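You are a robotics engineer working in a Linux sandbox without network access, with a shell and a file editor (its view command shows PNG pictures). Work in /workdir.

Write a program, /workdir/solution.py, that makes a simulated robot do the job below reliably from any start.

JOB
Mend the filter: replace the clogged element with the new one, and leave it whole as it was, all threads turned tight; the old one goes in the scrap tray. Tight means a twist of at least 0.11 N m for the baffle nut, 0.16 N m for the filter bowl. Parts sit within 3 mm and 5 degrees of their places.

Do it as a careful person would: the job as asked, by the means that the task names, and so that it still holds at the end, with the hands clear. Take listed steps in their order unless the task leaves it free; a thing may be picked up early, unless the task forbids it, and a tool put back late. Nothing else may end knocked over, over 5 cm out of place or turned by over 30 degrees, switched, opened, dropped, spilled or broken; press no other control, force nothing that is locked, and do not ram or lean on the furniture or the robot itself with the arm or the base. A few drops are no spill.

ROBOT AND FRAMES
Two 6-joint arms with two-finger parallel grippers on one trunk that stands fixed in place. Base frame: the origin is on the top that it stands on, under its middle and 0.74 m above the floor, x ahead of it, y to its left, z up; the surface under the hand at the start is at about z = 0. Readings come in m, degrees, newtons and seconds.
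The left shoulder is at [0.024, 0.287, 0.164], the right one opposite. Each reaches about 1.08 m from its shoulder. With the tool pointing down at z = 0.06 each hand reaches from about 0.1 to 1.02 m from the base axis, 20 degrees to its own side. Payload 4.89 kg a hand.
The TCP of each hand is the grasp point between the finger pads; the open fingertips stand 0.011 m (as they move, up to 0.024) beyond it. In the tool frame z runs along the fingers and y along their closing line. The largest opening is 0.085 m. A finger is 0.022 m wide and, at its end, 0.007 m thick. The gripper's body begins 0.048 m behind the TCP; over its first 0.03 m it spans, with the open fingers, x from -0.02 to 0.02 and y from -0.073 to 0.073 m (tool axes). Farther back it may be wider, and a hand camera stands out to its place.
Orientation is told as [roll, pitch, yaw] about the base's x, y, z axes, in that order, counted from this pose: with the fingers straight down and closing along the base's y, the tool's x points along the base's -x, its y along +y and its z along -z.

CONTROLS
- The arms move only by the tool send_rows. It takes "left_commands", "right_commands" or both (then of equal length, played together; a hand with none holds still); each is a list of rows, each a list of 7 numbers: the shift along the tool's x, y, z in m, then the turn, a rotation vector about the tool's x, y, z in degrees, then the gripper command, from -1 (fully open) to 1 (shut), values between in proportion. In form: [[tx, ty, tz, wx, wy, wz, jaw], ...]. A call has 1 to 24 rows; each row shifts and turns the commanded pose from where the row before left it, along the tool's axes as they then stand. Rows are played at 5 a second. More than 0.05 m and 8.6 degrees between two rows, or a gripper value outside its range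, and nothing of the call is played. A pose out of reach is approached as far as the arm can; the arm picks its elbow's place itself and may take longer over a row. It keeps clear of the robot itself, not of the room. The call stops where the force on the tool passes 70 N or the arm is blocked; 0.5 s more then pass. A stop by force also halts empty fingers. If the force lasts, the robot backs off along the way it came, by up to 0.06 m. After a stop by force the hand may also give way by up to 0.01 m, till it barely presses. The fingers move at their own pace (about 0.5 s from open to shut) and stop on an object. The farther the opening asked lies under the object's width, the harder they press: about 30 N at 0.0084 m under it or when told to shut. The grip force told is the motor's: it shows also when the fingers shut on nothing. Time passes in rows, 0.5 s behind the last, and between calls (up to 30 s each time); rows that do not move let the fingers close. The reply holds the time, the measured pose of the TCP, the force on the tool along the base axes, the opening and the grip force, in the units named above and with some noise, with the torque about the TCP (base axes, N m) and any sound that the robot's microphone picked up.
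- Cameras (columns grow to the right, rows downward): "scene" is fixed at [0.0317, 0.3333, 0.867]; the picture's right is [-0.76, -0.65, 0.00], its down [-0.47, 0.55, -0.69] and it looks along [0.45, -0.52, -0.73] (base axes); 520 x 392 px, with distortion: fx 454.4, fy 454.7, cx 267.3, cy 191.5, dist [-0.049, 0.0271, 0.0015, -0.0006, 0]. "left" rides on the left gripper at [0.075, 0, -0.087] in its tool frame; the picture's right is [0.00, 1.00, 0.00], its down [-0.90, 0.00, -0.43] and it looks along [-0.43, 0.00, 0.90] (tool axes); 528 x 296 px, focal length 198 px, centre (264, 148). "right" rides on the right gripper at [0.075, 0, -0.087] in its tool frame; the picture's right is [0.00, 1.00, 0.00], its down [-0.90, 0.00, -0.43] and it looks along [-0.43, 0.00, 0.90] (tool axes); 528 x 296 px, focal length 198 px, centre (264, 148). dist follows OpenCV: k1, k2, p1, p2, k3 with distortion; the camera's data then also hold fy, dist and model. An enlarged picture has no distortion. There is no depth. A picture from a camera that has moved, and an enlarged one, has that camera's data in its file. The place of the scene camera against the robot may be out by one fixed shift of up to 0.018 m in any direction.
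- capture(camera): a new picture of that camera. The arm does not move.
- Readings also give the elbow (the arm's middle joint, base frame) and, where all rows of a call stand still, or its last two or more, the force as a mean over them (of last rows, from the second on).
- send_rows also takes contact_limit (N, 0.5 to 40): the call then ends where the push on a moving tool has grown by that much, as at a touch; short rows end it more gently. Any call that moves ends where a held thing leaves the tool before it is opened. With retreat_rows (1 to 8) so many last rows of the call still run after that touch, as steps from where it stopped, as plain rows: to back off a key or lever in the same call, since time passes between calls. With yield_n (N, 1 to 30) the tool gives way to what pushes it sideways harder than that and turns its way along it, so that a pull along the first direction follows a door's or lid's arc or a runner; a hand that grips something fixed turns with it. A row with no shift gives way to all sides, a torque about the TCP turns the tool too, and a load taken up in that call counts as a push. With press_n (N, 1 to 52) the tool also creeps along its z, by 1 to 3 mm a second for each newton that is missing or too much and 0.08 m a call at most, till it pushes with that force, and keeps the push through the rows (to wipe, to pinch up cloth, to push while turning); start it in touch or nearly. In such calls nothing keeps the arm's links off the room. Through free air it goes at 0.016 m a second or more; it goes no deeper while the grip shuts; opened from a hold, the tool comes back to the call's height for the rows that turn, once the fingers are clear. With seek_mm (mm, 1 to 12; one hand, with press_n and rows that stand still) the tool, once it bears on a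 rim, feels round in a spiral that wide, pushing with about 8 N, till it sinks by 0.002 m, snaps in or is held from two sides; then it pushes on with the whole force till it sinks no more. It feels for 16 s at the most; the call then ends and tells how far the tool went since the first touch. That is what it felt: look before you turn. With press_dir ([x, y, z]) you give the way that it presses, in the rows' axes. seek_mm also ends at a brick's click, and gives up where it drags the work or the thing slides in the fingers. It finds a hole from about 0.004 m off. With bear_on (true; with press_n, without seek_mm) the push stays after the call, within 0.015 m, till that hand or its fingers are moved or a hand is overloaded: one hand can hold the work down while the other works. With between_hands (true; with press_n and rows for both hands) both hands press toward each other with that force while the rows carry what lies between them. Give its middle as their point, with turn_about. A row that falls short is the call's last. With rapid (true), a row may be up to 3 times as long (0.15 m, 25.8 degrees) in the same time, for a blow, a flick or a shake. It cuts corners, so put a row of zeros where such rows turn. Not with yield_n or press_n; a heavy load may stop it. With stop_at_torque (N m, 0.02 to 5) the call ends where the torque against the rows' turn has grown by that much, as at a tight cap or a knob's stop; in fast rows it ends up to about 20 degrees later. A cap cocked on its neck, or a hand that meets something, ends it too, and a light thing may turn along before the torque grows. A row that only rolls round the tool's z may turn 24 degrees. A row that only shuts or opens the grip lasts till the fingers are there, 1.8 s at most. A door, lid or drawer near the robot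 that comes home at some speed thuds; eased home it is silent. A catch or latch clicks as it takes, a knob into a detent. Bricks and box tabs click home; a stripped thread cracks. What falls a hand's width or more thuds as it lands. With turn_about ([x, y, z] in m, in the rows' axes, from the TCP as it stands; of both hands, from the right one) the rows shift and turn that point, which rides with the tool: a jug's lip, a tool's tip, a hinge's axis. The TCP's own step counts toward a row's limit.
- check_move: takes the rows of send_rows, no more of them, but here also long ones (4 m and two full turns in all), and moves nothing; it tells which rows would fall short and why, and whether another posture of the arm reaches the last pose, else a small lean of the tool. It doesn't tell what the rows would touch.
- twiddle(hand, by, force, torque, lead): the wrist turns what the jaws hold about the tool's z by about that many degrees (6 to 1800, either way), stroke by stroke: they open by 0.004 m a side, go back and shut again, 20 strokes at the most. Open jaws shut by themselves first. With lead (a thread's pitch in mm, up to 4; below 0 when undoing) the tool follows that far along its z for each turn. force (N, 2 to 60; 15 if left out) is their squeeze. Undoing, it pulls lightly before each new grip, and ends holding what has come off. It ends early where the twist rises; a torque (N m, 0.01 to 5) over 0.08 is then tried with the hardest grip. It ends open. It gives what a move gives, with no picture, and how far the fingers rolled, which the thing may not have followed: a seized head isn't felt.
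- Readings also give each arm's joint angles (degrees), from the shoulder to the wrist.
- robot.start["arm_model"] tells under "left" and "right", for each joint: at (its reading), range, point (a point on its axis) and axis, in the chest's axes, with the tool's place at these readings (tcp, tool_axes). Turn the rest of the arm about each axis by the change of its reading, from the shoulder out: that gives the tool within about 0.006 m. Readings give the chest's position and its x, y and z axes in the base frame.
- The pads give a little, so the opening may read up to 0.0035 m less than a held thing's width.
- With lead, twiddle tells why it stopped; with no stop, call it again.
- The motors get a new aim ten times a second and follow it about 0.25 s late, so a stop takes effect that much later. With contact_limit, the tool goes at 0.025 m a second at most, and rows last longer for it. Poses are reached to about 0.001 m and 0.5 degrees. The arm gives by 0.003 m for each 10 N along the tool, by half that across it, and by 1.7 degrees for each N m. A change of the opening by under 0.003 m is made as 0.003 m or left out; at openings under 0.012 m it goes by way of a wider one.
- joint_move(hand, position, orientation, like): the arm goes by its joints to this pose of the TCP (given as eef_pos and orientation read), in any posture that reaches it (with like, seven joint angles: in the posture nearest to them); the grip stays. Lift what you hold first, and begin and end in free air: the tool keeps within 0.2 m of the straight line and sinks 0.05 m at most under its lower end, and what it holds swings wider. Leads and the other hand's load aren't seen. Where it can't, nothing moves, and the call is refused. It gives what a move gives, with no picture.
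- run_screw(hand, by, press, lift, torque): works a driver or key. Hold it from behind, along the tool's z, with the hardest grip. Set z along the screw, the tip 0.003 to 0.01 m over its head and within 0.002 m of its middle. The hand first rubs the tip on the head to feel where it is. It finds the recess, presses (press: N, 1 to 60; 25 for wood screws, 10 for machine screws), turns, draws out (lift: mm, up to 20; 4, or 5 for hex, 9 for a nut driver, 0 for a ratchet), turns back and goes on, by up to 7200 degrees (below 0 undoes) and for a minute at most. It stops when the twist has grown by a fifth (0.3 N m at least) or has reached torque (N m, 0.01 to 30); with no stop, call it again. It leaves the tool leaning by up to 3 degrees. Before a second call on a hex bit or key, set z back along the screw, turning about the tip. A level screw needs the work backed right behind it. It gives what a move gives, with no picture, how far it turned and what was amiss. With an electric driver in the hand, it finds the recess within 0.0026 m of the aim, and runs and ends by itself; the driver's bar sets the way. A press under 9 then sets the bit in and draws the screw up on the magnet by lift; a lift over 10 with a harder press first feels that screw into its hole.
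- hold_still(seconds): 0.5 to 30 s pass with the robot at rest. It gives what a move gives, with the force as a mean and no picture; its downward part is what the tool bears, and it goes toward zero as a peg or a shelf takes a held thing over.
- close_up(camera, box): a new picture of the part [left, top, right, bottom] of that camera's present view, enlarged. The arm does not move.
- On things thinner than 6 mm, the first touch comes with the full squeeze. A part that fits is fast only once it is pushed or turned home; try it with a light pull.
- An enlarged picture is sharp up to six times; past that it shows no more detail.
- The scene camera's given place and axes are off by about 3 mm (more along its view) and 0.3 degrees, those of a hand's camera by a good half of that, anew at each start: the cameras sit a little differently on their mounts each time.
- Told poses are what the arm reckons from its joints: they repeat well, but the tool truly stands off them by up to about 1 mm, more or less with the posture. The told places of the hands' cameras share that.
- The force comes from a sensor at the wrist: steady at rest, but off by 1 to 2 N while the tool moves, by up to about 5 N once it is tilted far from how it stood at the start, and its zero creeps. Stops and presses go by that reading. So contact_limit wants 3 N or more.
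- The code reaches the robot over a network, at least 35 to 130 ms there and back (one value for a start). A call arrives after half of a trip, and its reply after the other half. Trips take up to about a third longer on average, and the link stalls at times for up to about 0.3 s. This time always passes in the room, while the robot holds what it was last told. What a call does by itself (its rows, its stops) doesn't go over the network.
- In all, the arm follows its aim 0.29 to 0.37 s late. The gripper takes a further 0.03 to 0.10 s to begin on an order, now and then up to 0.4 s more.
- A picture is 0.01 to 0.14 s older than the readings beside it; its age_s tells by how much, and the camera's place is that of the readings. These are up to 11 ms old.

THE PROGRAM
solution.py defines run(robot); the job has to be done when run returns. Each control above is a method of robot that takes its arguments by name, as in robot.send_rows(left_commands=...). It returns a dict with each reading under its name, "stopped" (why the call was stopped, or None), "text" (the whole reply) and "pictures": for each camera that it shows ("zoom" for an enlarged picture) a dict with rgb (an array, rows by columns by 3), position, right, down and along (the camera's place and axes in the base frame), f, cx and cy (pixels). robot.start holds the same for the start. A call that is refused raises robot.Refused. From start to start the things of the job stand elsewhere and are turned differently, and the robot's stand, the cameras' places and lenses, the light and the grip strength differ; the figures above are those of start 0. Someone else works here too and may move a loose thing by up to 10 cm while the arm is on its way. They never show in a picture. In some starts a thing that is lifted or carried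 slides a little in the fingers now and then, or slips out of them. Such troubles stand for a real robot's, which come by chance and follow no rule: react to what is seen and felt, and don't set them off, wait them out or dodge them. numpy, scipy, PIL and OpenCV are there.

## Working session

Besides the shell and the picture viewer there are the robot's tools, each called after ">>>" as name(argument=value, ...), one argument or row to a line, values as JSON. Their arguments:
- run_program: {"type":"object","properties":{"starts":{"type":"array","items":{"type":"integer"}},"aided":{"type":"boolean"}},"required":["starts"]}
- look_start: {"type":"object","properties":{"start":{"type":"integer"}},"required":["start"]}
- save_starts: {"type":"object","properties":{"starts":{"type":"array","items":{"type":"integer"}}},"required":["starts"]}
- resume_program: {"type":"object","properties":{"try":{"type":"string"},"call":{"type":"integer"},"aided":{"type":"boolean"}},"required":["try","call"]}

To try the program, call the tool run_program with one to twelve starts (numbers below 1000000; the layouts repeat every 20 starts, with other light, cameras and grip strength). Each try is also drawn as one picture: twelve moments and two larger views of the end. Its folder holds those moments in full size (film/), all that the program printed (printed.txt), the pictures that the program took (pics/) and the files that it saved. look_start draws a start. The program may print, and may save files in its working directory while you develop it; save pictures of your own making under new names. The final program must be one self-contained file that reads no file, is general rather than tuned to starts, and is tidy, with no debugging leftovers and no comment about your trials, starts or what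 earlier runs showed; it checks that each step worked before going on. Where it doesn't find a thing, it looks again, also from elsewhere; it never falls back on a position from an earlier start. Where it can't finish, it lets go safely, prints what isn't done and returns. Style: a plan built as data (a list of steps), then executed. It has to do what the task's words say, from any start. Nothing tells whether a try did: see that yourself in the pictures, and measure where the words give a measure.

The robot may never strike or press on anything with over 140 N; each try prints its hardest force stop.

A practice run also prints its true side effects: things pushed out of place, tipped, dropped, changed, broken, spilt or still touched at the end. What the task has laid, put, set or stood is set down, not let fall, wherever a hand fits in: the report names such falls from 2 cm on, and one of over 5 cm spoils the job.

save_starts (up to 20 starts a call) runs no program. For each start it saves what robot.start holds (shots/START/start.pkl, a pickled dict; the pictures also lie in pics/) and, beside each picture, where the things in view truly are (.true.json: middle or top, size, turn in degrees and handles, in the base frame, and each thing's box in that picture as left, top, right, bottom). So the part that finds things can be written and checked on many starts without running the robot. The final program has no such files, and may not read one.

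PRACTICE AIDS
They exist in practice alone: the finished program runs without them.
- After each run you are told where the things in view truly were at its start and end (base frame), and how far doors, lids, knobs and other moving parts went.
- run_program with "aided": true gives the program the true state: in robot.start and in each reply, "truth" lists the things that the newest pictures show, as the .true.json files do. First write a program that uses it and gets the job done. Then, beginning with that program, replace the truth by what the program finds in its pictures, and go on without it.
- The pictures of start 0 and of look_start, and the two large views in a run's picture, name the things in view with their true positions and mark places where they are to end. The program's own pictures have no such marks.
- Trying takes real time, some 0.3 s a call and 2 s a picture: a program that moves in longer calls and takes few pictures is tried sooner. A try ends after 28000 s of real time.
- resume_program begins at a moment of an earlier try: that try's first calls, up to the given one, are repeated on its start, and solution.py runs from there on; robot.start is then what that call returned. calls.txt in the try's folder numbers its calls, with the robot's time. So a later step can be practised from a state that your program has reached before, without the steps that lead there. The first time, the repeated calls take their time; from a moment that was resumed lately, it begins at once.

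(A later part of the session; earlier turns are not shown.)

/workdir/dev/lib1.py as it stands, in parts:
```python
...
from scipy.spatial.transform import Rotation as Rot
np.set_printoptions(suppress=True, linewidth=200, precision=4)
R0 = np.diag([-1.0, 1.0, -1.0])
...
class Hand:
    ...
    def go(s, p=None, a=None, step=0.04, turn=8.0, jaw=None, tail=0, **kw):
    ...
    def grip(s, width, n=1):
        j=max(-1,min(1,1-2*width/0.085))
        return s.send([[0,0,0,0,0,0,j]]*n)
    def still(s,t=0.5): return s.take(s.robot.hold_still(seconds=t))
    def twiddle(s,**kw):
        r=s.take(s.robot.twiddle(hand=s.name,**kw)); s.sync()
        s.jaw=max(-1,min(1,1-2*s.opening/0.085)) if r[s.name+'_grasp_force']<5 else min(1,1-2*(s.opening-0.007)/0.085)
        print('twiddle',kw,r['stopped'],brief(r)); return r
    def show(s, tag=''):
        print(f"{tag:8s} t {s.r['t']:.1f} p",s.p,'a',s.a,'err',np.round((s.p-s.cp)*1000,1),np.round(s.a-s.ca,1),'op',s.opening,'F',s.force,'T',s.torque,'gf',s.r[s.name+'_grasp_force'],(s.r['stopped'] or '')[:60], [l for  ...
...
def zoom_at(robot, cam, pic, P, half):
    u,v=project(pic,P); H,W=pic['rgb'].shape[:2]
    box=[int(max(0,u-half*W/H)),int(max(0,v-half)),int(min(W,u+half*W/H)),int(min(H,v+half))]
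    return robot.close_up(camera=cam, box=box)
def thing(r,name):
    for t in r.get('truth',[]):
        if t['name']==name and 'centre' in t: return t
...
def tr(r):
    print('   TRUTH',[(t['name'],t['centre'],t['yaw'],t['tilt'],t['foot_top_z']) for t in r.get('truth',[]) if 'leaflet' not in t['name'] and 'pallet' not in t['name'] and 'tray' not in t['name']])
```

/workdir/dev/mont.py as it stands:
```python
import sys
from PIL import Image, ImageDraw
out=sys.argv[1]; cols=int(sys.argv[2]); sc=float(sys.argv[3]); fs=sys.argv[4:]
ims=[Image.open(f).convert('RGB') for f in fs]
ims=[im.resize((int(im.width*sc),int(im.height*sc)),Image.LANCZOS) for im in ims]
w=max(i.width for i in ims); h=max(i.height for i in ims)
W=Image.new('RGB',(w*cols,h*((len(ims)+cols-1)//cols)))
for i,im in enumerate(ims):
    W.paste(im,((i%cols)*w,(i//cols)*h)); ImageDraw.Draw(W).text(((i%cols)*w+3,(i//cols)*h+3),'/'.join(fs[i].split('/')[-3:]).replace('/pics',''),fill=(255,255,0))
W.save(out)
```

View /tmp/a.png

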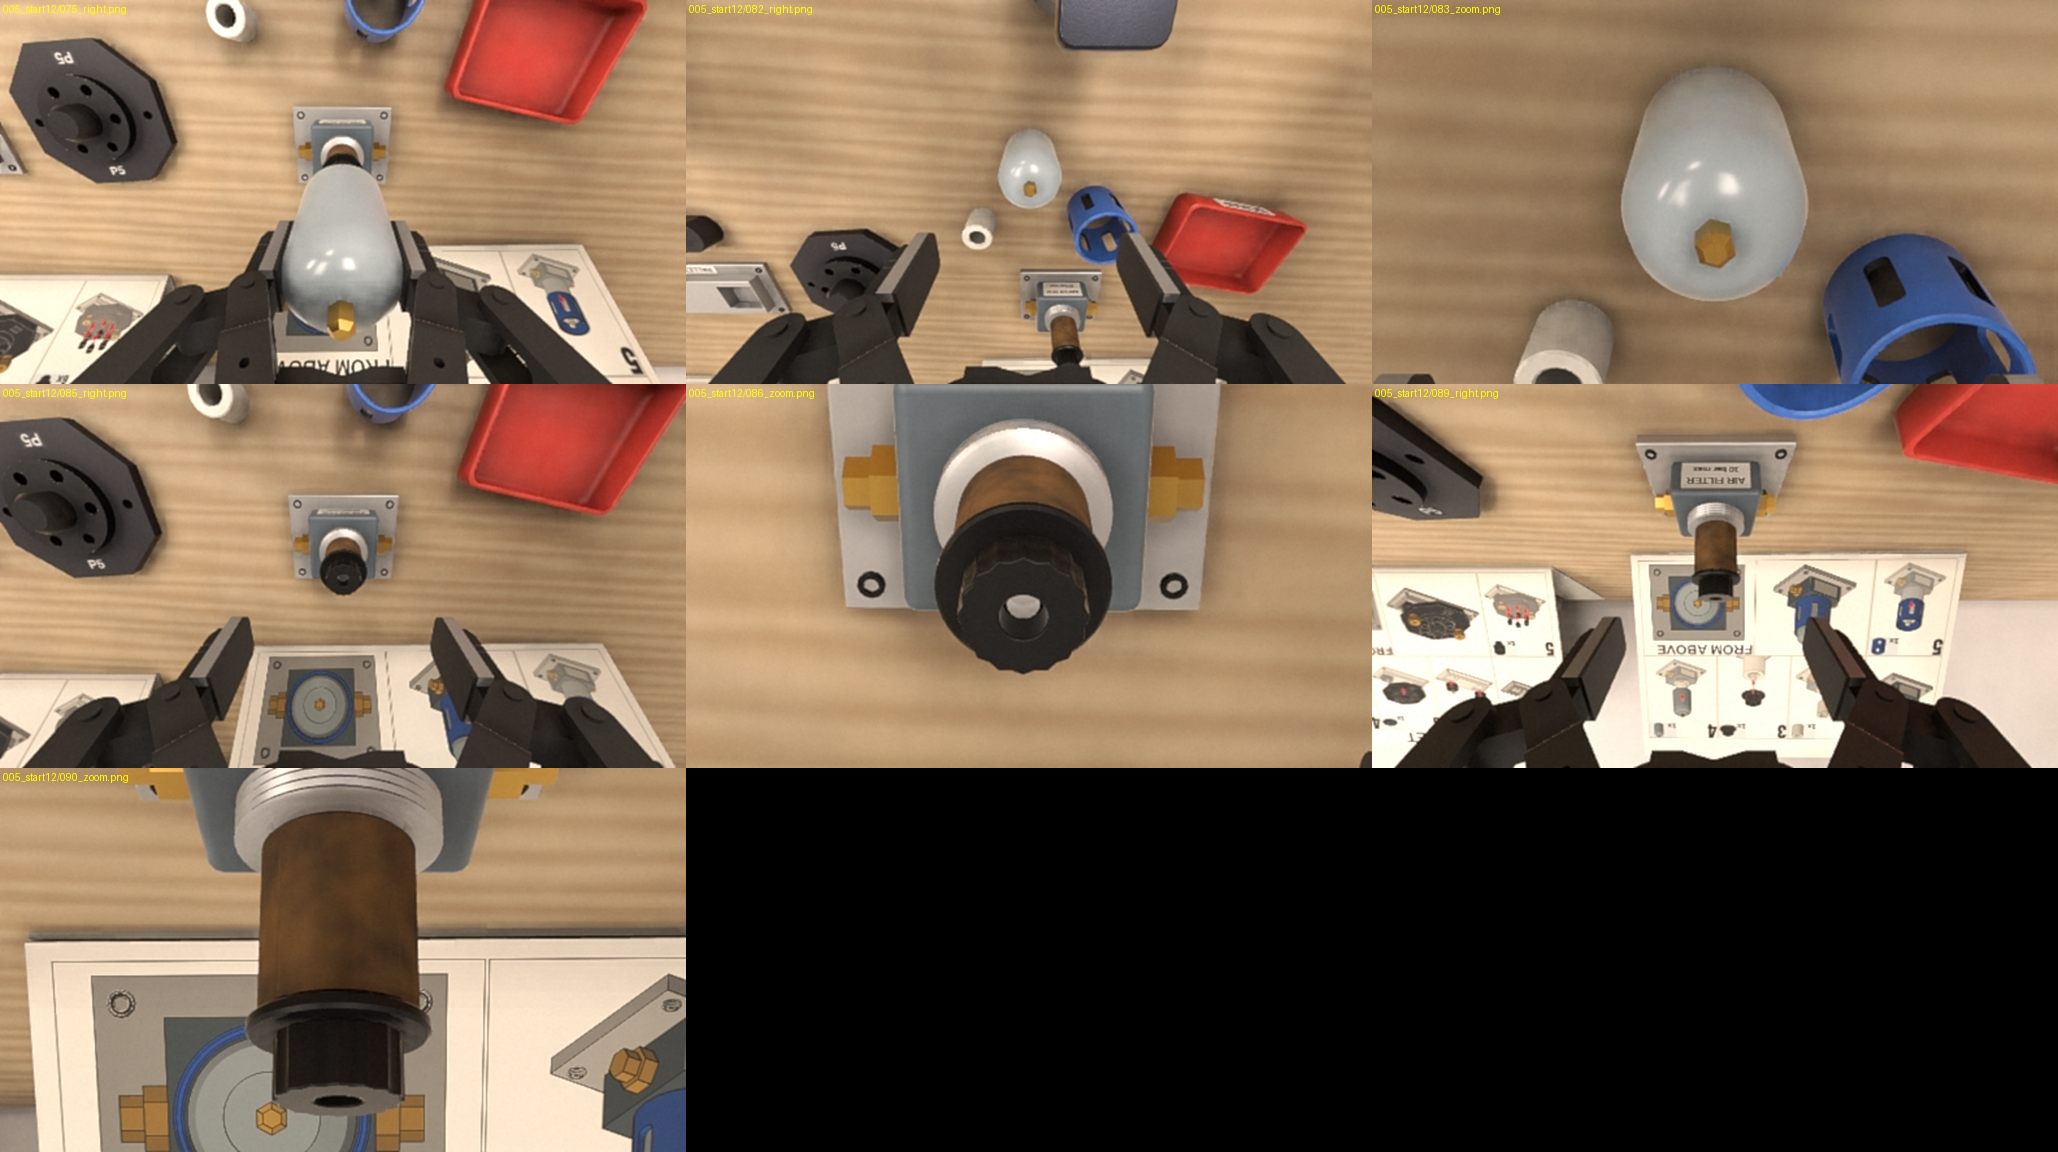

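```bash
cd /workdir; cat > dev/e5.py <<'EOF'
def run(robot):
    h=Hand(robot,'right')
    def snap(P=None,half=50):
        r=robot.capture(camera='right'); pic=r['pictures']['right']
        if P is not None: r=zoom_at(robot,'right',pic,P,half)
        tr(r)
    F=np.array([0.348,0,0])
    h.grip(0.045)
    h.go(F+[0,0,0.125],0); h.show()
    h.go(F+[0,0,0.110],0,step=0.003,contact_limit=5); h.show()
    snap(F+[0,0,0.09],50)
    h.grip(0.016); h.show('grip')
    snap(F+[0,0,0.09],50)
    for i in range(6):
        h.go(h.cp,h.ca+[0,0,2],tail=2); h.show('undo')
    for i in range(4):
        r=h.twiddle(by=-1800,force=30,lead=-1.0); h.show()
        snap(F+[0,0,0.09],50)
        if h.r['right_grasp_force']>5: break
    h.go(h.cp+[0,0,0.004],step=0.001); h.show('lift')
    h.go(h.cp+[0,0,0.03],step=0.004); h.show('lift')
    h.go(h.cp,0); h.show('lift')
    snap(h.p+[0,0,-0.02],50)
    G=np.array([0.24,0.085,0])+[0.1,0,0]
    h.go(G+[0,0,0.15],0); h.go(G+[0,0,0.036],0); h.show()
    h.go(G+[0,0,0.02],0,step=0.002,contact_limit=4); h.show('set')
    h.grip(0.045); h.go(G+[0,0,0.15],0); snap(G,30)
    h.go(F+[0,0,0.15],0); snap(F+[0,0,0.08],30)
    h.grip(0.05)
    h.go(F+[0,0,0.085],0,step=0.005,contact_limit=5); h.show()
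    h.grip(0.022); h.show('grip'); snap(F+[0,0,0.07],60)
    h.go(h.cp+[0,0,0.01],step=0.002); h.show('lift')
    h.go(h.cp+[0,0,0.05],step=0.005); h.show('lift'); snap(h.p+[0,0,-0.02],60)
    T=np.array([0.259,0.171,0])
    h.go(T+[0,0,0.145],0); h.go(T+[0,0,0.052],0); h.show()
    h.go(T+[0,0,0.03],0,step=0.002,contact_limit=4); h.show('set')
    h.grip(0.05); h.go(T+[0,0,0.15],0); h.grip(0.085); snap(T,50)
    h.go(F+[0,0,0.15],0); snap(F+[0,0,0.07],35)
    h.go([0.30,0.0,0.13],[0,-45,0]); h.show()
    snap(F+[0,0,0.07],30)
    h.go(F+[0,0,0.15],0)
EOF
cat dev/lib1.py dev/e5.py > solution.py; tail -1 runs/005_start12/calls.txt; grep -n "" runs/005_start12/calls.txt | sed -n 70,82p
```

```text
124 249.5 s send_rows
70:70 172.4 s send_rows
71:71 172.4 s capture
72:72 172.5 s close_up
73:73 174.4 s send_rows
74:74 174.5 s capture
75:75 174.5 s close_up
76:76 176.4 s send_rows
77:77 177.3 s send_rows
78:78 178.2 s send_rows
79:79 179.1 s send_rows
80:80 180.1 s send_rows
81:81 181.0 s send_rows
82:82 181.9 s send_rows
```

>>> resume_program(
  try="005_start12",
  call=76,
  aided=true,
)

```text
start 12: the program ran to its end; ended at 409 s after 62 calls; force stops 0; side effects: none; picture: runs/006_start12/film.png
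truly, at the start (base frame, m): new element middle [0.235, -0.092, 0.018], turned 55.0 degrees; filter bowl middle [0.348, 0.0, 0.081], turned -90.0 degrees; bowl guard middle [0.348, 0.0, 0.065], turned -90.0 degrees; scrap tray top [0.259, 0.171, 0.004], turned -102.0 degrees; filter leaflet middle [0.577, 0.102, 0.133], turned -89.0 degrees; pallet leaflet middle [0.627, -0.45, 0.133], turned -90.0 degrees; pallet plate middle [0.318, -0.25, 0.022], turned -86.0 degrees
truly, at the end (base frame, m): new element middle [0.235, -0.092, 0.018], turned 55.0 degrees; baffle nut middle [0.339, 0.085, 0.008], turned 102.0 degrees; filter bowl middle [0.159, -0.039, 0.045], turned 102.0 degrees; bowl guard middle [0.221, 0.03, 0.029], turned -90.0 degrees; clogged element middle [0.258, 0.171, 0.022], turned -90.0 degrees; scrap tray top [0.259, 0.171, 0.004], turned -102.0 degrees; scrap tray middle [0.259, 0.171, 0.015], turned -102.0 degrees; filter leaflet middle [0.577, 0.102, 0.133], turned -89.0 degrees; pallet plate middle [0.318, -0.25, 0.022], turned -86.0 degrees; pallet foot middle [0.248, -0.41, 0.021], turned -90.0 degrees
 element', [0.235, -0.092, 0.018], 55.0, 0, [0.0, 0.036]), ('baffle nut', [0.339, 0.085, 0.008], 102.0, 0, [0.0, 0.015]), ('filter bowl', [0.159, -0.039, 0.045], 102.0, 0, [0.0, 0.089]), ('bowl guard', [0.221, 0.03, 0.029], -90.0, 0, [0.0, 0.058]), ('clogged element', [0.348, 0.0, 0.063], -90.0, 0, [0.045, 0.081])]
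lift     t 391.4 p [ 0.3493 -0.      0.0946] a [-0.2  0.3  0.4] err [ 1.3 -0.  -0.4] [-0.2  0.3  0.4] op 0.0301 F [-0.6  0.2  0.4] T [-0.04 -0.08  0.  ] gf 25.0  
lift     t 394.3 p [ 0.3491 -0.0003  0.1442] a [-0.2  0.2  0.4] err [ 1.1 -0.3 -0.8] [-0.2  0.2  0.4] op 0.0301 F [-0.1 -0.3  0.3] T [0.04 0.   0.  ] gf 23.5  
   TRUTH [('new element', [0.235, -0.092, 0.018], 55.0, 0, [0.0, 0.036]), ('baffle nut', [0.339, 0.085, 0.008], 102.0, 0, [0.0, 0.015]), ('filter bowl', [0.159, -0.039, 0.045], 102.0, 0, [0.0, 0.089]), ('bowl guard', [0.221, 0.03, 0.029], -90.0, 0, [0.0, 0.058]), ('clogged element', [0.348, 0.0, 0.122], -90.0, 0, [0.104, 0.14])]
         t 397.4 p [0.2596 0.1704 0.0516] a [-0.2  0.2  0.4] err [ 0.6 -0.6 -0.4] [-0.2  0.2  0.4] op 0.0301 F [ 0.3 -0.2  1.5] T [0.03 0.04 0.  ] gf 23.7  
set      t 399.2 p [0.2593 0.171  0.0446] a [-0.2  0.2  0.4] err [0. 0. 0.] [0. 0. 0.] op 0.0301 F [-0.1  0.1  1.1] T [ 0.04 -0.01  0.  ] gf 23.9 stopped in row 6 (right hand): the force on the tool changed 
   TRUTH [('new element', [0.235, -0.092, 0.018], 55.0, 0, [0.0, 0.036]), ('baffle nut', [0.339, 0.085, 0.008], 102.0, 0, [0.0, 0.015]), ('filter bowl', [0.159, -0.039, 0.045], 102.0, 0, [0.0, 0.089]), ('bowl guard', [0.221, 0.03, 0.029], -90.0, 0, [0.0, 0.058]), ('clogged element', [0.258, 0.171, 0.022], -90.0, 0, [0.004, 0.04])]
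   TRUTH [('new element', [0.235, -0.092, 0.018], 55.0, 0, [0.0, 0.036]), ('baffle nut', [0.339, 0.085, 0.008], 102.0, 0, [0.0, 0.015]), ('filter bowl', [0.159, -0.039, 0.045], 102.0, 0, [0.0, 0.089]), ('bowl guard', [0.221, 0.03, 0.029], -90.0, 0, [0.0, 0.058]), ('clogged element', [0.258, 0.171, 0.022], -90.0, 0, [0.004, 0.04])]
         t 406.5 p [ 0.2994 -0.0011  0.1297] a [  0.6 -44.9  -0.5] err [-0.6 -1.1 -0.3] [ 0.6  0.1 -0.5] op 0.0848 F [-1.3 -2.5 -2.9] T [ 0.28 -0.43  0.3 ] gf 0.1  
   TRUTH [('new element', [0.235, -0.092, 0.018], 55.0, 0, [0.0, 0.036]), ('baffle nut', [0.339, 0.085, 0.008], 102.0, 0, [0.0, 0.015]), ('filter bowl', [0.159, -0.039, 0.045], 102.0, 0, [0.0, 0.089]), ('bowl guard', [0.221, 0.03, 0.029], -90.0, 0, [0.0, 0.058]), ('clogged element', [0.258, 0.171, 0.022], -90.0, 0, [0.004, 0.04])]
```

```bash
cd /workdir; sed -e "s/('new element[^)]*), //; s/('filter bowl[^)]*), //; s/('bowl guard[^)]*), //" runs/006_start12/printed.txt | cut -c1-600 | head -40; python3 dev/mont.py /tmp/a.png 4 1 $(ls runs/006_start12/pics/*.png | tail -n 24| grep zoom)
```

```text
         t 178.4 p [0.3479 0.0004 0.1244] a [-0.3  0.3  0. ] err [-0.1  0.4 -0.6] [-0.3  0.3  0. ] op 0.0451 F [ 0.3 -0.2  1.2] T [0.02 0.04 0.04] gf 0.1  
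         t 180.1 p [ 0.3479 -0.0005  0.1092] a [-0.2  0.3  0. ] err [-0.1 -0.5 -0.8] [-0.2  0.3  0. ] op 0.0451 F [ 0.2 -0.2  1.6] T [0.01 0.04 0.02] gf 0.1  
   TRUTH [('baffle nut', [0.348, 0.0, 0.088], -90.0, 0, [0.081, 0.096]), ('clogged element', [0.348, 0.0, 0.063], -90.0, 0, [0.045, 0.081])]
grip     t 182.0 p [ 0.348  -0.0003  0.1095] a [-0.2  0.3  0. ] err [ 0.  -0.3 -0.5] [-0.2  0.3  0. ] op 0.024 F [ 0.3 -1.1  2.1] T [ 0.02  0.07 -0.01] gf 24.7  
   TRUTH [('baffle nut', [0.348, 0.0, 0.088], -90.0, 0, [0.081, 0.096]), ('clogged element', [0.348, 0.0, 0.063], -90.0, 0, [0.045, 0.081])]
undo     t 183.4 p [ 0.348  -0.0003  0.1095] a [-0.2  0.3  1.6] err [ 0.  -0.3 -0.5] [-0.2  0.3 -0.4] op 0.024 F [-1.  -0.5  1.4] T [ 0.17 -0.03 -0.1 ] gf 24.4  
undo     t 184.7 p [ 0.348  -0.0003  0.1095] a [-0.2  0.3  3.6] err [ 0.  -0.3 -0.5] [-0.2  0.3 -0.4] op 0.024 F [-0.1 -0.2  2.1] T [-0.09 -0.02 -0.01] gf 24.7  
undo     t 186.0 p [ 0.348  -0.0003  0.1095] a [-0.2  0.3  5.7] err [ 0.  -0.3 -0.5] [-0.2  0.3 -0.3] op 0.024 F [0.2 0.7 1. ] T [ 0.06  0.02 -0.04] gf 24.5  
undo     t 187.3 p [ 0.348  -0.0003  0.1095] a [-0.2  0.3  7.7] err [ 0.  -0.3 -0.5] [-0.2  0.3 -0.3] op 0.024 F [ 0.5 -1.1  1.9] T [ 0.11  0.11 -0.08] gf 24.2  
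undo     t 188.7 p [ 0.348  -0.0003  0.1095] a [-0.2  0.3  9.7] err [ 0.  -0.3 -0.5] [-0.2  0.3 -0.3] op 0.024 F [ 0.1 -1.1  2.2] T [-0.03  0.02  0.  ] gf 24.8  
undo     t 190.0 p [ 0.348  -0.0003  0.1095] a [-0.3  0.3 11.8] err [ 0.  -0.3 -0.5] [-0.3  0.3 -0.2] op 0.024 F [ 0.2 -0.4  1.7] T [0.05 0.1  0.01] gf 24.3  
twiddle {'by': -1800, 'force': 30, 'lead': -1.0} None ['t: 256.8', 'right_eef_pos: [0.3484, -0.0, 0.1125]', 'right_orientation: [-0.3, 0.4, -168.3]', 'right_force: [0.5, 0.9, 0.5]', 'right_mean force: [0.62, 0.87, 0.51]', 'right_wrist_torque: [-0.13, 0.06, 0.0]', 'right_opening: 0.0358', 'right_grasp_force: 0.0', 'right_joint angles: [40.2, 9.6, 0.0, 116.2, 126.4, 89.9, -151.5]', 'fingers rolled: -900.0', 'strokes: 6']
         t 256.8 p [ 0.3484 -0.      0.1125] a [ -0.3   0.4 191.7] err [0. 0. 0.] [0. 0. 0.] op 0.0358 F [0.5 0.9 0.5] T [-0.13  0.06  0.  ] gf 0.0  
   TRUTH [('baffle nut', [0.348, 0.0, 0.092], 102.0, 0, [0.084, 0.099]), ('clogged element', [0.348, 0.0, 0.063], -90.0, 0, [0.045, 0.081])]
twiddle {'by': -1800, 'force': 30, 'lead': -1.0} None ['t: 319.0', 'right_eef_pos: [0.3477, -0.0002, 0.1149]', 'right_orientation: [0.2, -0.1, -168.2]', 'right_force: [-0.3, -0.8, 0.5]', 'right_mean force: [-0.16, -0.7, 0.42]', 'right_wrist_torque: [0.12, -0.03, 0.01]', 'right_opening: 0.0358', 'right_grasp_force: 0.1', 'right_joint angles: [40.4, 9.7, 0.0, 115.5, 125.0, 90.1, -151.4]', 'fingers rolled: -720.0', 'strokes: 5']
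         t 319.0 p [ 0.3477 -0.0002  0.1149] a [  0.2  -0.1 191.8] err [0. 0. 0.] [0. 0. 0.] op 0.0358 F [-0.3 -0.8  0.5] T [ 0.12 -0.03  0.01] gf 0.1  
   TRUTH [('baffle nut', [0.348, 0.0, 0.094], 102.0, 0, [0.087, 0.102]), ('clogged element', [0.348, 0.0, 0.063], -90.0, 0, [0.045, 0.081])]
twiddle {'by': -1800, 'force': 30, 'lead': -1.0} it has come off its thread and is still held ['t: 365.3', 'right_eef_pos: [0.3478, -0.0004, 0.1218]', 'right_orientation: [-0.4, 0.3, -168.3]', 'right_force: [-0.3, -0.2, 0.4]', 'right_wrist_torque: [0.03, -0.05, -0.01]', 'right_opening: 0.024', 'right_grasp_force: 25.0', 'right_joint angles: [40.2, 8.8, 0.0, 115.5, 124.8, 89.8, -151.5]', 'fingers rolled: -540.0', 'strokes: 4', 'stopped: it has come off its thread and is still held']
         t 365.3 p [ 0.3478 -0.0004  0.1218] a [ -0.4   0.3 191.7] err [0. 0. 0.] [0. 0. 0.] op 0.024 F [-0.3 -0.2  0.4] T [ 0.03 -0.05 -0.01] gf 25.0 it has come off its thread and is still held 
   TRUTH [('baffle nut', [0.348, 0.0, 0.101], -78.0, 0, [0.093, 0.108]), ('clogged element', [0.348, 0.0, 0.063], -90.0, 0, [0.045, 0.081])]
lift     t 366.9 p [ 0.3476 -0.0004  0.1254] a [ -0.4   0.3 191.7] err [-0.2  0.  -0.4] [0. 0. 0.] op 0.024 F [ 0.4 -0.5  1. ] T [0.08 0.07 0.  ] gf 24.5  
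lift     t 369.2 p [ 0.3473 -0.0003  0.1555] a [ -0.4   0.3 191.7] err [-0.5  0.1 -0.3] [0. 0. 0.] op 0.024 F [-0.4  1.1 -0.5] T [-0.13 -0.06 -0.01] gf 25.0  
lift     t 374.7 p [ 0.3475 -0.0007  0.1549] a [-0.2 -0.1  0.3] err [-0.3 -0.3 -0.9] [-0.2 -0.1  0.3] op 0.024 F [-0.6  0.   1. ] T [ 0.   -0.07  0.  ] gf 24.3  
   TRUTH [('baffle nut', [0.348, -0.001, 0.134], 91.0, 0, [0.127, 0.142]), ('clogged element', [0.348, 0.0, 0.063], -90.0, 0, [0.045, 0.081])]
         t 377.5 p [0.3394 0.0852 0.0352] a [ 0.  -0.2 -0.1] err [-0.6  0.2 -0.8] [ 0.  -0.2 -0.1] op 0.024 F [-0.2  0.8  0.6] T [-0.12 -0.05  0.02] gf 24.6  
set      t 379.3 p [0.3392 0.0853 0.0278] a [ 0.  -0.2 -0.1] err [0. 0. 0.] [0. 0. 0.] op 0.0237 F [ 0.2 -0.1  1. ] T [0.02 0.01 0.01] gf 24.8 stopped in row 6 (right hand): the force on the tool changed 
   TRUTH [('baffle nut', [0.339, 0.085, 0.008], 102.0, 0, [0.0, 0.015]), ('clogged element', [0.348, 0.0, 0.063], -90.0, 0, [0.045, 0.081])]
   TRUTH [('baffle nut', [0.339, 0.085, 0.008], 102.0, 0, [0.0, 0.015]), ('clogged element', [0.348, 0.0, 0.063], -90.0, 0, [0.045, 0.081])]
         t 387.9 p [ 0.3495 -0.      0.0852] a [-0.2  0.3  0.4] err [ 1.5 -0.   0.2] [-0.2  0.3  0.4] op 0.0506 F [-0.5 -0.1  1.3] T [ 0.02 -0.05  0.02] gf 0.0  
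grip     t 389.6 p [ 0.3495 -0.      0.0855] a [-0.2  0.2  0.4] err [ 1.5 -0.   0.5] [-0.2  0.2  0.4] op 0.0301 F [-1.  -0.4  3.9] T [ 0.   -0.06  0.02] gf 24.5  
   TRUTH [('baffle nut', [0.339, 0.085, 0.008], 102.0, 0, [0.0, 0.015]), ('clogged element', [0.348, 0.0, 0.063], -90.0, 0, [0.045, 0.081])]
lift     t 391.4 p [ 0.3493 -0.      0.0946] a [-0.2  0.3  0.4] err [ 1.3 -0.  -0.4] [-0.2  0.3  0.4] op 0.0301 F [-0.6  0.2  0.4] T [-0.04 -0.08  0.  ] gf 25.0  
lift     t 394.3 p [ 0.3491 -0.0003  0.1442] a [-0.2  0.2  0.4] err [ 1.1 -0.3 -0.8] [-0.2  0.2  0.4] op 0.0301 F [-0.1 -0.3  0.3] T [0.04 0.   0.  ] gf 23.5  
   TRUTH [('baffle nut', [0.339, 0.085, 0.008], 102.0, 0, [0.0, 0.015]), ('clogged element', [0.348, 0.0, 0.122], -90.0, 0, [0.104, 0.14])]
         t 397.4 p [0.2596 0.1704 0.0516] a [-0.2  0.2  0.4] err [ 0.6 -0.6 -0.4] [-0.2  0.2  0.4] op 0.0301 F [ 0.3 -0.2  1.5] T [0.03 0.04 0.  ] gf 23.7  
set      t 399.2 p [0.2593 0.171  0.0446] a [-0.2  0.2  0.4] err [0. 0. 0.] [0. 0. 0.] op 0.0301 F [-0.1  0.1  1.1] T [ 0.04 -0.01  0.  ] gf 23.9 stopped in row 6 (right hand): the force on the tool changed 
   TRUTH [('baffle nut', [0.339, 0.085, 0.008], 102.0, 0, [0.0, 0.015]), ('clogged element', [0.258, 0.171, 0.022], -90.0, 0, [0.004, 0.04])]
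   TRUTH [('baffle nut', [0.339, 0.085, 0.008], 102.0, 0, [0.0, 0.015]), ('clogged element', [0.258, 0.171, 0.022], -90.0, 0, [0.004, 0.04])]
         t 406.5 p [ 0.2994 -0.0011  0.1297] a [  0.6 -44.9  -0.5] err [-0.6 -1.1 -0.3] [ 0.6  0.1 -0.5] op 0.0848 F [-1.3 -2.5 -2.9] T [ 0.28 -0.43  0.3 ] gf 0.1  
   TRUTH [('baffle nut', [0.339, 0.085, 0.008], 102.0, 0, [0.0, 0.015]), ('clogged element', [0.258, 0.171, 0.022], -90.0, 0, [0.004, 0.04])]
```

View /tmp/a.png

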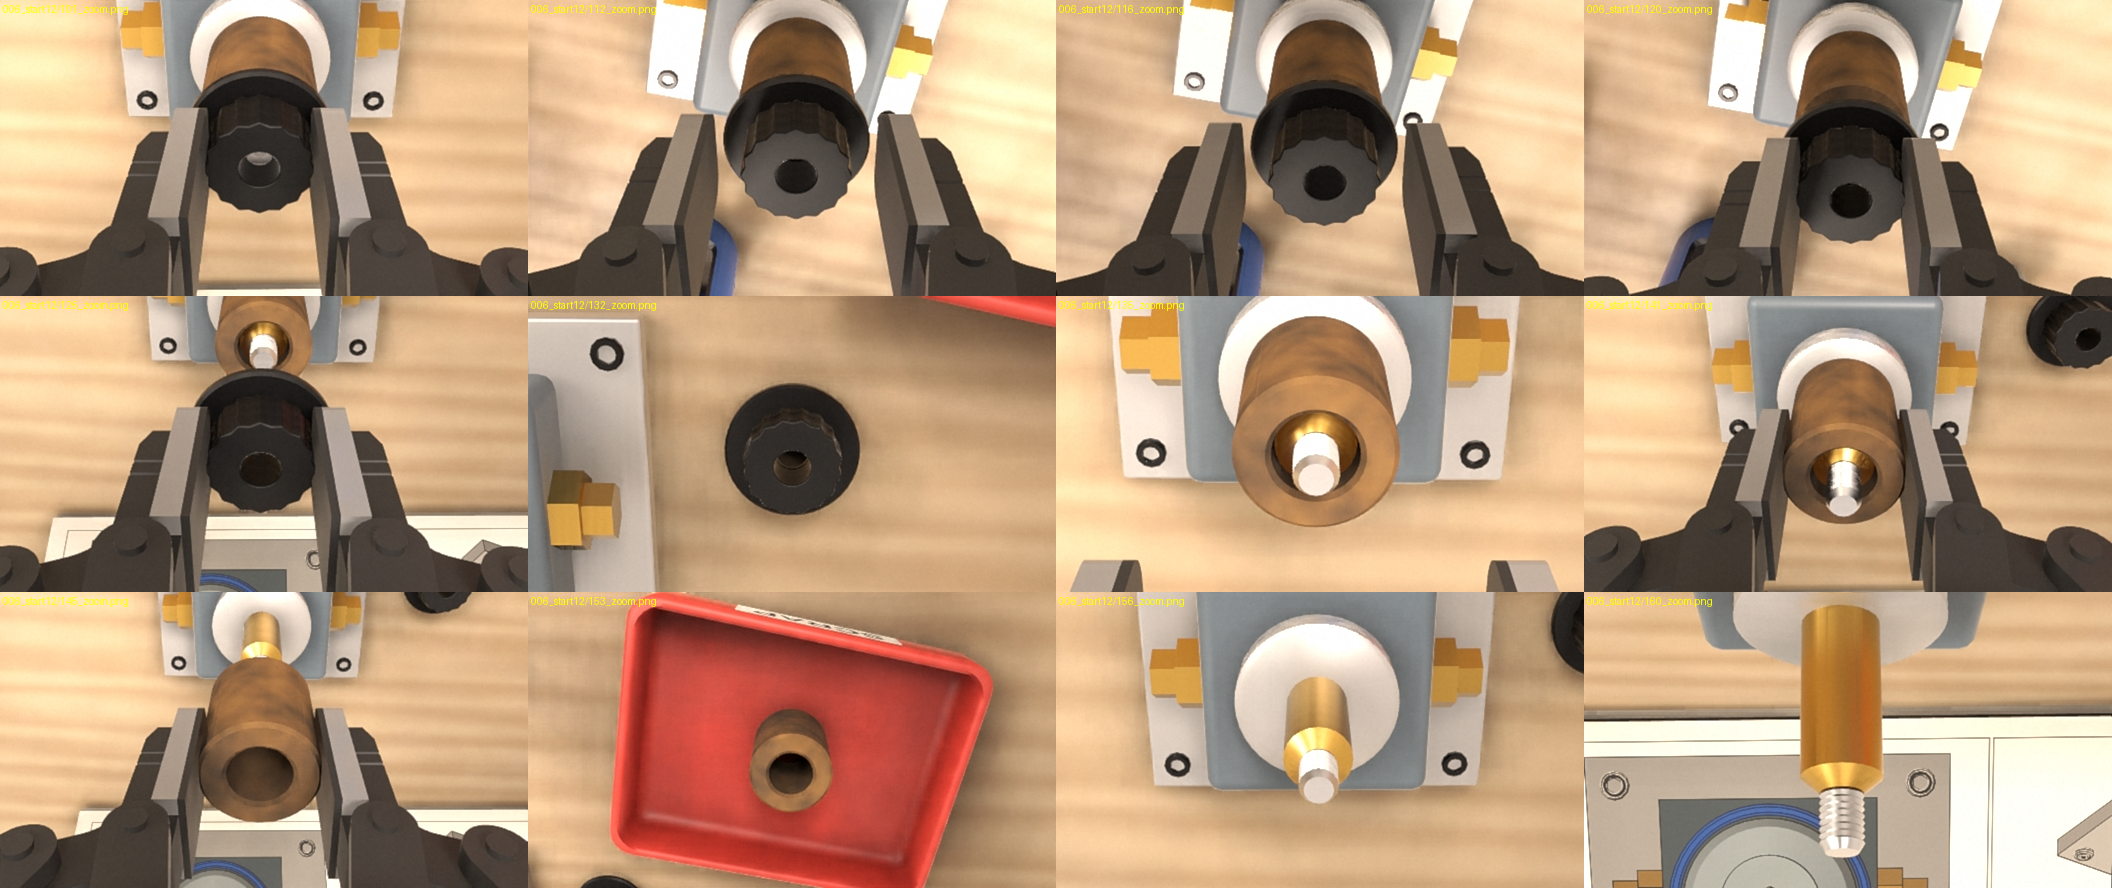

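```bash
cd /workdir; tail -1 runs/006_start12/calls.txt; cat >> dev/lib1.py <<'EOF'
def trn(r,*names):
    print('   TRUTH',[(t['name'],t['centre'],t['yaw'],t['tilt'],t['foot_top_z']) for t in r.get('truth',[]) if t['name'] in names and 'centre' in t])
EOF
cat > dev/e6.py <<'EOF'
def run(robot):
    h=Hand(robot,'right')
    def snap(P=None,half=50,n='baffle nut'):
        r=robot.capture(camera='right'); pic=r['pictures']['right']
        if P is not None: r=zoom_at(robot,'right',pic,P,half)
        trn(r,n)
    def fine(p,a=None):
        p=np.array(p,float); h.go(p,a)
        for i in range(4):
            e=p-h.p
            if np.hypot(e[0],e[1])<0.0004: break
            h.go(h.cp+[e[0],e[1],0.001*(-1)**i])
    F=np.array([0.348,0,0]); E=np.array([0.235,-0.092,0])
    h.grip(0.05)
    h.go(E+[0,0,0.15],0); h.go(E+[0,0,0.12],20);snap(E+[0,0,0.02],35,'new element')
    fine(E+[0,0,0.04],20); h.grip(0.022); h.show('grip')
    h.go(E+[0,0,0.15]); fine(F+[0,0,0.138],0); h.show(); snap(h.p+[0,0,-0.02],60,'new element')
    h.go(h.cp+[0,0,-0.06],step=0.003,contact_limit=5); h.show('insert')
    h.grip(0.05); h.go(F+[0,0,0.15],0); snap(F+[0,0,0.07],35,'new element')
    G=np.array([0.339,0.085,0])
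    h.go(G+[0,0,0.15],0); fine(G+[0,0,0.0285],0); h.grip(0.016); h.show('grip')
    h.go(G+[0,0,0.15],0); fine(F+[0,0,0.127],0); h.show(); snap(h.p+[0,0,-0.02],60)
    h.go(h.cp+[0,0,-0.02],step=0.001,contact_limit=4); h.show('touch'); snap(h.p+[0,0,-0.02],60)
    for i in range(4):
        r=h.twiddle(by=1800,force=15,lead=1.25,torque=0.15); h.show()
        snap(F+[0,0,0.09],50)
        if r['stopped']: break
EOF
cat dev/lib1.py dev/e6.py > solution.py
```

```text
138 408.5 s send_rows
```

>>> resume_program(
  try="006_start12",
  call=138,
  aided=true,
)

```text
start 12: the program ran to its end; ended at 596 s after 36 calls; force stops 0; side effects: none; picture: runs/007_start12/film.png
truly, at the start (base frame, m): new element middle [0.235, -0.092, 0.018], turned 55.0 degrees; filter bowl middle [0.348, 0.0, 0.081], turned -90.0 degrees; bowl guard middle [0.348, 0.0, 0.065], turned -90.0 degrees; scrap tray top [0.259, 0.171, 0.004], turned -102.0 degrees; filter leaflet middle [0.577, 0.102, 0.133], turned -89.0 degrees; pallet leaflet middle [0.627, -0.45, 0.133], turned -90.0 degrees; pallet plate middle [0.318, -0.25, 0.022], turned -86.0 degrees
truly, at the end (base frame, m): new element middle [0.348, 0.0, 0.063], turned 36.0 degrees; baffle nut middle [0.348, 0.0, 0.088], turned 86.0 degrees; filter bowl middle [0.159, -0.039, 0.045], turned 102.0 degrees; bowl guard middle [0.221, 0.03, 0.029], turned -90.0 degrees; clogged element middle [0.258, 0.17, 0.022], turned -90.0 degrees; scrap tray top [0.259, 0.171, 0.004], turned -102.0 degrees; scrap tray middle [0.259, 0.171, 0.015], turned -102.0 degrees; filter leaflet middle [0.577, 0.102, 0.133], turned -89.0 degrees; pallet plate middle [0.318, -0.25, 0.022], turned -86.0 degrees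; pallet foot middle [0.248, -0.41, 0.021], turned -90.0 degrees
   TRUTH [('baffle nut', [0.348, 0.0, 0.107], 90.0, 0, [0.099, 0.115])]
touch    t 437.2 p [ 0.3477 -0.0002  0.1171] a [0. 0. 0.] err [0. 0. 0.] [0. 0. 0.] op 0.024 F [-0.8 -0.8  0.9] T [ 0.06 -0.03  0.  ] gf 24.4 stopped in row 13 (right hand): the force on the tool change 
   TRUTH [('baffle nut', [0.348, 0.0, 0.096], 90.0, 0, [0.088, 0.103])]
twiddle {'by': 1800, 'force': 15, 'lead': 1.25, 'torque': 0.15} None ['t: 499.9', 'right_eef_pos: [0.3478, -0.0002, 0.1136]', 'right_orientation: [0.4, -0.5, -110.4]', 'right_force: [0.1, -0.1, 0.5]', 'right_mean force: [0.04, -0.12, 0.6]', 'right_wrist_torque: [0.02, 0.01, 0.0]', 'right_opening: 0.0358', 'right_grasp_force: 0.1', 'right_joint angles: [40.6, 9.9, 0.0, 115.5, 125.1, 90.6, 151.0]', 'fingers rolled: 1010.0', 'strokes: 7']
         t 499.9 p [ 0.3478 -0.0002  0.1136] a [   0.4   -0.5 -110.4] err [0. 0. 0.] [0. 0. 0.] op 0.0358 F [ 0.1 -0.1  0.5] T [0.02 0.01 0.  ] gf 0.1  
   TRUTH [('baffle nut', [0.348, 0.0, 0.092], 160.0, 0, [0.085, 0.1])]
twiddle {'by': 1800, 'force': 15, 'lead': 1.25, 'torque': 0.15} None ['t: 561.4', 'right_eef_pos: [0.348, 0.0001, 0.1095]', 'right_orientation: [-0.4, -0.9, -110.0]', 'right_force: [0.1, -0.2, 1.1]', 'right_mean force: [0.0, -0.04, 1.22]', 'right_wrist_torque: [0.03, 0.02, 0.01]', 'right_opening: 0.0358', 'right_grasp_force: 0.0', 'right_joint angles: [40.4, 10.5, 0.0, 115.2, 124.7, 90.1, 150.3]', 'fingers rolled: 900.0', 'strokes: 6']
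         t 561.4 p [0.348  0.0001 0.1095] a [  -0.4   -0.9 -110. ] err [0. 0. 0.] [0. 0. 0.] op 0.0358 F [ 0.1 -0.2  1.1] T [0.03 0.02 0.01] gf 0.0  
   TRUTH [('baffle nut', [0.348, 0.0, 0.089], -20.0, 0, [0.082, 0.097])]
twiddle {'by': 1800, 'force': 15, 'lead': 1.25, 'torque': 0.15} the twist at the wrist rose to the torque asked for ['t: 596.4', 'right_eef_pos: [0.3479, -0.0001, 0.1084]', 'right_orientation: [-0.1, 1.0, 41.5]', 'right_force: [-0.4, 0.2, 0.5]', 'right_mean force: [-0.34, 0.21, 0.77]', 'right_wrist_torque: [-0.03, -0.04, 0.01]', 'right_opening: 0.0365', 'right_grasp_force: 0.0', 'right_joint angles: [40.4, 10.6, 0.0, 115.3, 124.9, 90.1, -1.2]', 'fingers rolled: 259.0', 'strokes: 4', 'stopped: the twist at the wrist rose to the torque asked for']
         t 596.4 p [ 0.3479 -0.0001  0.1084] a [-0.1  1.  41.5] err [0. 0. 0.] [0. 0. 0.] op 0.0365 F [-0.4  0.2  0.5] T [-0.03 -0.04  0.01] gf 0.0 the twist at the wrist rose to the torque asked for 
   TRUTH [('baffle nut', [0.348, 0.0, 0.088], 86.0, 0, [0.081, 0.096])]
```

```bash
cd /workdir; tail -1 runs/007_start12/calls.txt; cat > dev/e7.py <<'EOF'
def run(robot):
    h=Hand(robot,'right')
    def tz(n=4):
        v=[]
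        for i in range(n): h.still(); v.append(h.torque[2])
        return np.mean(v), v
    def yaw():
        t=thing(robot.capture(camera='right'),'baffle nut'); return t['yaw'], t['foot_top_z']
    h.go(h.cp,[0,0,h.ca[2]])
    print('zero',tz(8)); print(h.r['text'])
    h.grip(0.0); h.show('grip'); print(tz(8))
    for i in range(22):
        h.go(h.cp,h.ca+[0,0,-1.5 if i<10 else -3]); print(i,h.ca[2],h.a[2],tz(),yaw(),h.opening,h.r['stopped'],[l for l in h.r['text'].split('\n') if 'sound' in l])
    h.grip(0.04); print(tz(),yaw())
EOF
cat dev/lib1.py dev/e7.py > solution.py
```

```text
174 596.5 s close_up
```

>>> resume_program(
  try="007_start12",
  call=174,
  aided=true,
)

```text
start 12: the program ran to its end; ended at 737 s after 156 calls; force stops 0; side effects: none; picture: runs/008_start12/film.png
truly, at the start (base frame, m): new element middle [0.235, -0.092, 0.018], turned 55.0 degrees; filter bowl middle [0.348, 0.0, 0.081], turned -90.0 degrees; bowl guard middle [0.348, 0.0, 0.065], turned -90.0 degrees; scrap tray top [0.259, 0.171, 0.004], turned -102.0 degrees; filter leaflet middle [0.577, 0.102, 0.133], turned -89.0 degrees; pallet leaflet middle [0.627, -0.45, 0.133], turned -90.0 degrees; pallet plate middle [0.318, -0.25, 0.022], turned -86.0 degrees
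truly, at the end (base frame, m): new element middle [0.348, 0.0, 0.063], turned 43.0 degrees; baffle nut middle [0.348, 0.0, 0.088], turned 73.0 degrees; filter bowl middle [0.159, -0.039, 0.045], turned 102.0 degrees; bowl guard middle [0.221, 0.03, 0.029], turned -90.0 degrees; clogged element middle [0.258, 0.17, 0.022], turned -90.0 degrees; scrap tray top [0.259, 0.171, 0.004], turned -102.0 degrees; scrap tray middle [0.259, 0.171, 0.015], turned -102.0 degrees; filter leaflet middle [0.577, 0.102, 0.133], turned -89.0 degrees; pallet plate middle [0.318, -0.25, 0.022], turned -86.0 degrees; pallet foot middle [0.248, -0.41, 0.021], turned -90.0 degrees
]) 0.023 None []
7 30.9 31.4 (np.float64(0.1475), [np.float64(0.2), np.float64(0.22), np.float64(0.09), np.float64(0.08)]) (78.0, [0.081, 0.096]) 0.023 None []
8 29.4 30.0 (np.float64(0.1), [np.float64(0.16), np.float64(0.17), np.float64(0.04), np.float64(0.03)]) (77.0, [0.081, 0.096]) 0.023 None []
9 27.9 28.6 (np.float64(0.17250000000000001), [np.float64(0.16), np.float64(0.19), np.float64(0.2), np.float64(0.14)]) (76.0, [0.081, 0.096]) 0.0237 None []
10 24.9 25.6 (np.float64(0.18499999999999997), [np.float64(0.25), np.float64(0.21), np.float64(0.18), np.float64(0.1)]) (75.0, [0.081, 0.096]) 0.0237 None []
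11 21.9 22.5 (np.float64(0.1325), [np.float64(0.09), np.float64(0.13), np.float64(0.16), np.float64(0.15)]) (75.0, [0.081, 0.096]) 0.0237 None []
12 18.9 19.6 (np.float64(0.1775), [np.float64(0.23), np.float64(0.14), np.float64(0.15), np.float64(0.19)]) (74.0, [0.081, 0.096]) 0.024 None []
13 15.899999999999999 16.4 (np.float64(0.125), [np.float64(0.14), np.float64(0.1), np.float64(0.12), np.float64(0.14)]) (74.0, [0.081, 0.096]) 0.024 None []
14 12.899999999999999 13.3 (np.float64(0.085), [np.float64(0.13), np.float64(-0.01), np.float64(0.09), np.float64(0.13)]) (74.0, [0.081, 0.096]) 0.024 None []
15 9.899999999999999 10.0 (np.float64(0.0225), [np.float64(0.09), np.float64(-0.01), np.float64(-0.05), np.float64(0.06)]) (74.0, [0.081, 0.096]) 0.024 None []
16 6.899999999999999 7.1 (np.float64(0.027500000000000004), [np.float64(0.14), np.float64(-0.03), np.float64(0.03), np.float64(-0.03)]) (74.0, [0.081, 0.096]) 0.0237 None []
17 3.8999999999999986 3.9 (np.float64(-0.10250000000000001), [np.float64(-0.03), np.float64(-0.09), np.float64(-0.15), np.float64(-0.14)]) (74.0, [0.081, 0.096]) 0.0237 None []
18 0.8999999999999986 1.4 (np.float64(0.052500000000000005), [np.float64(0.08), np.float64(0.13), np.float64(-0.01), np.float64(0.01)]) (74.0, [0.081, 0.096]) 0.023 None []
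19 -2.1000000000000014 -1.7 (np.float64(0.0825), [np.float64(0.19), np.float64(0.09), np.float64(0.04), np.float64(0.01)]) (74.0, [0.081, 0.096]) 0.023 None []
20 -5.100000000000001 -4.5 (np.float64(0.17), [np.float64(0.26), np.float64(0.2), np.float64(0.14), np.float64(0.08)]) (74.0, [0.081, 0.096]) 0.0237 None []
21 -8.100000000000001 -7.4 (np.float64(0.1675), [np.float64(0.18), np.float64(0.2), np.float64(0.16), np.float64(0.13)]) (73.0, [0.081, 0.096]) 0.0237 None []
(np.float64(0.0125), [np.float64(0.01), np.float64(0.0), np.float64(0.02), np.float64(0.02)]) (73.0, [0.081, 0.096])
```

```bash
cd /workdir; sed -e 's/np.float64//g' runs/008_start12/printed.txt | cut -c1-250 | head -36; sed -i 's/^np.set_printoptions(suppress=True/np.set_printoptions(legacy="1.25", suppress=True/' dev/lib1.py
```

```text
zero ((0.00875), [(0.0), (0.0), (0.01), (0.01), (0.01), (0.01), (0.01), (0.02)])
t: 605.6
left_eef_pos: [0.5233, 0.2022, 0.402]
left_orientation: [0.0, 0.0, 0.0]
left_force: [0.2, 0.0, 0.2]
left_mean force: [-0.25, -0.23, 0.0]
left_wrist_torque: [0.01, 0.03, 0.0]
left_opening: 0.0851
left_grasp_force: 0.0
left_joint angles: [10.0, 0.8, 0.0, 81.1, 81.9, 90.0, 9.9]
left_elbow: [0.0649, 0.412, 0.589]
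right_eef_pos: [0.3479, 0.0001, 0.1092]
right_orientation: [-0.2, 0.0, 42.9]
right_force: [-0.6, -0.7, 1.3]
right_mean force: [-0.63, -0.52, 1.34]
right_wrist_torque: [0.08, -0.09, 0.02]
right_opening: 0.0365
right_grasp_force: 0.0
right_joint angles: [40.4, 10.2, 0.0, 116.0, 126.1, 90.2, -2.5]
right_elbow: [0.113, -0.3661, 0.5821]
chest position: [0.0001, -0.0, 0.1639]
chest axes: [[1.0, 0.0, 0.0], [0.0, 1.0, 0.0], [0.0, 0.0, 1.0]]
grip     t 606.7 p [0.3479 0.0001 0.1093] a [-0.2  0.  42.9] err [ 0.1 -0.1  0.1] [-0.2  0.   0. ] op 0.023 F [-0.4 -0.7  1.6] T [ 0.08 -0.07 -0.01] gf 24.2  
((0.01), [(0.0), (0.01), (0.01), (0.01), (0.01), (0.02), (0.02), (0.0)])
0 41.4 41.7 ((0.057499999999999996), [(0.05), (0.08), (0.05), (0.05)]) (87.0, [0.081, 0.096]) 0.023 None []
1 39.9 40.3 ((0.0625), [(0.09), (0.06), (0.05), (0.05)]) (86.0, [0.081, 0.096]) 0.023 None []
2 38.4 38.9 ((0.1), [(0.13), (0.15), (0.05), (0.07)]) (84.0, [0.081, 0.096]) 0.023 None []
3 36.9 37.2 ((0.09), [(0.15), (0.12), (0.04), (0.05)]) (83.0, [0.081, 0.096]) 0.023 None []
4 35.4 35.7 ((0.10500000000000001), [(0.1), (0.1), (0.1), (0.12)]) (81.0, [0.081, 0.096]) 0.023 None []
5 33.9 34.3 ((0.12), [(0.16), (0.12), (0.11), (0.09)]) (80.0, [0.081, 0.096]) 0.023 None []
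6 32.4 32.9 ((0.07500000000000001), [(0.13), (0.07), (0.1), (0.0)]) (79.0, [0.081, 0.096]) 0.023 None []
7 30.9 31.4 ((0.1475), [(0.2), (0.22), (0.09), (0.08)]) (78.0, [0.081, 0.096]) 0.023 None []
8 29.4 30.0 ((0.1), [(0.16), (0.17), (0.04), (0.03)]) (77.0, [0.081, 0.096]) 0.023 None []
9 27.9 28.6 ((0.17250000000000001), [(0.16), (0.19), (0.2), (0.14)]) (76.0, [0.081, 0.096]) 0.0237 None []
10 24.9 25.6 ((0.18499999999999997), [(0.25), (0.21), (0.18), (0.1)]) (75.0, [0.081, 0.096]) 0.0237 None []
11 21.9 22.5 ((0.1325), [(0.09), (0.13), (0.16), (0.15)]) (75.0, [0.081, 0.096]) 0.0237 None []
```

```bash
cd /workdir; sed -n 76,90p runs/006_start12/calls.txt; tail -1 runs/008_start12/calls.txt; cat > dev/e8.py <<'EOF'
def run(robot):
    h=Hand(robot,'right')
    def tz(n=4):
        v=[]
        for i in range(n): h.still(); v.append(h.torque[2])
        return round(np.mean(v),3), v
    def yaw():
        t=thing(robot.capture(camera='right'),'baffle nut'); return t['yaw'], t['foot_top_z']
    h.go(h.cp,[0,0,h.ca[2]])
    print('zero',tz(6),yaw())
    h.grip(0.0); h.show('grip'); print(tz(4))
    for i in range(22):
        h.go(h.cp,h.ca+[0,0,1.5]); t0=h.torque[2]; print(i,round(h.ca[2],1),h.a[2],t0,tz(8 if i in (0,2) else 2),yaw(),h.opening,h.r['stopped'])
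    for i in range(30):
        h.go(h.cp,h.ca+[0,0,-1.5]); t0=h.torque[2]; print(i,round(h.ca[2],1),h.a[2],t0,tz(2),yaw(),h.opening,h.r['stopped'])
    h.grip(0.04); print(tz(),yaw())
EOF
cat dev/lib1.py dev/e8.py > solution.py
```

```text
76 176.4 s send_rows
77 177.5 s send_rows
78 178.4 s send_rows
79 180.1 s send_rows
80 180.2 s capture
81 180.2 s close_up
82 182.0 s send_rows
83 182.0 s capture
84 182.1 s close_up
85 183.4 s send_rows
86 184.7 s send_rows
87 186.0 s send_rows
88 187.3 s send_rows
89 188.7 s send_rows
90 190.0 s send_rows
330 736.9 s capture
```

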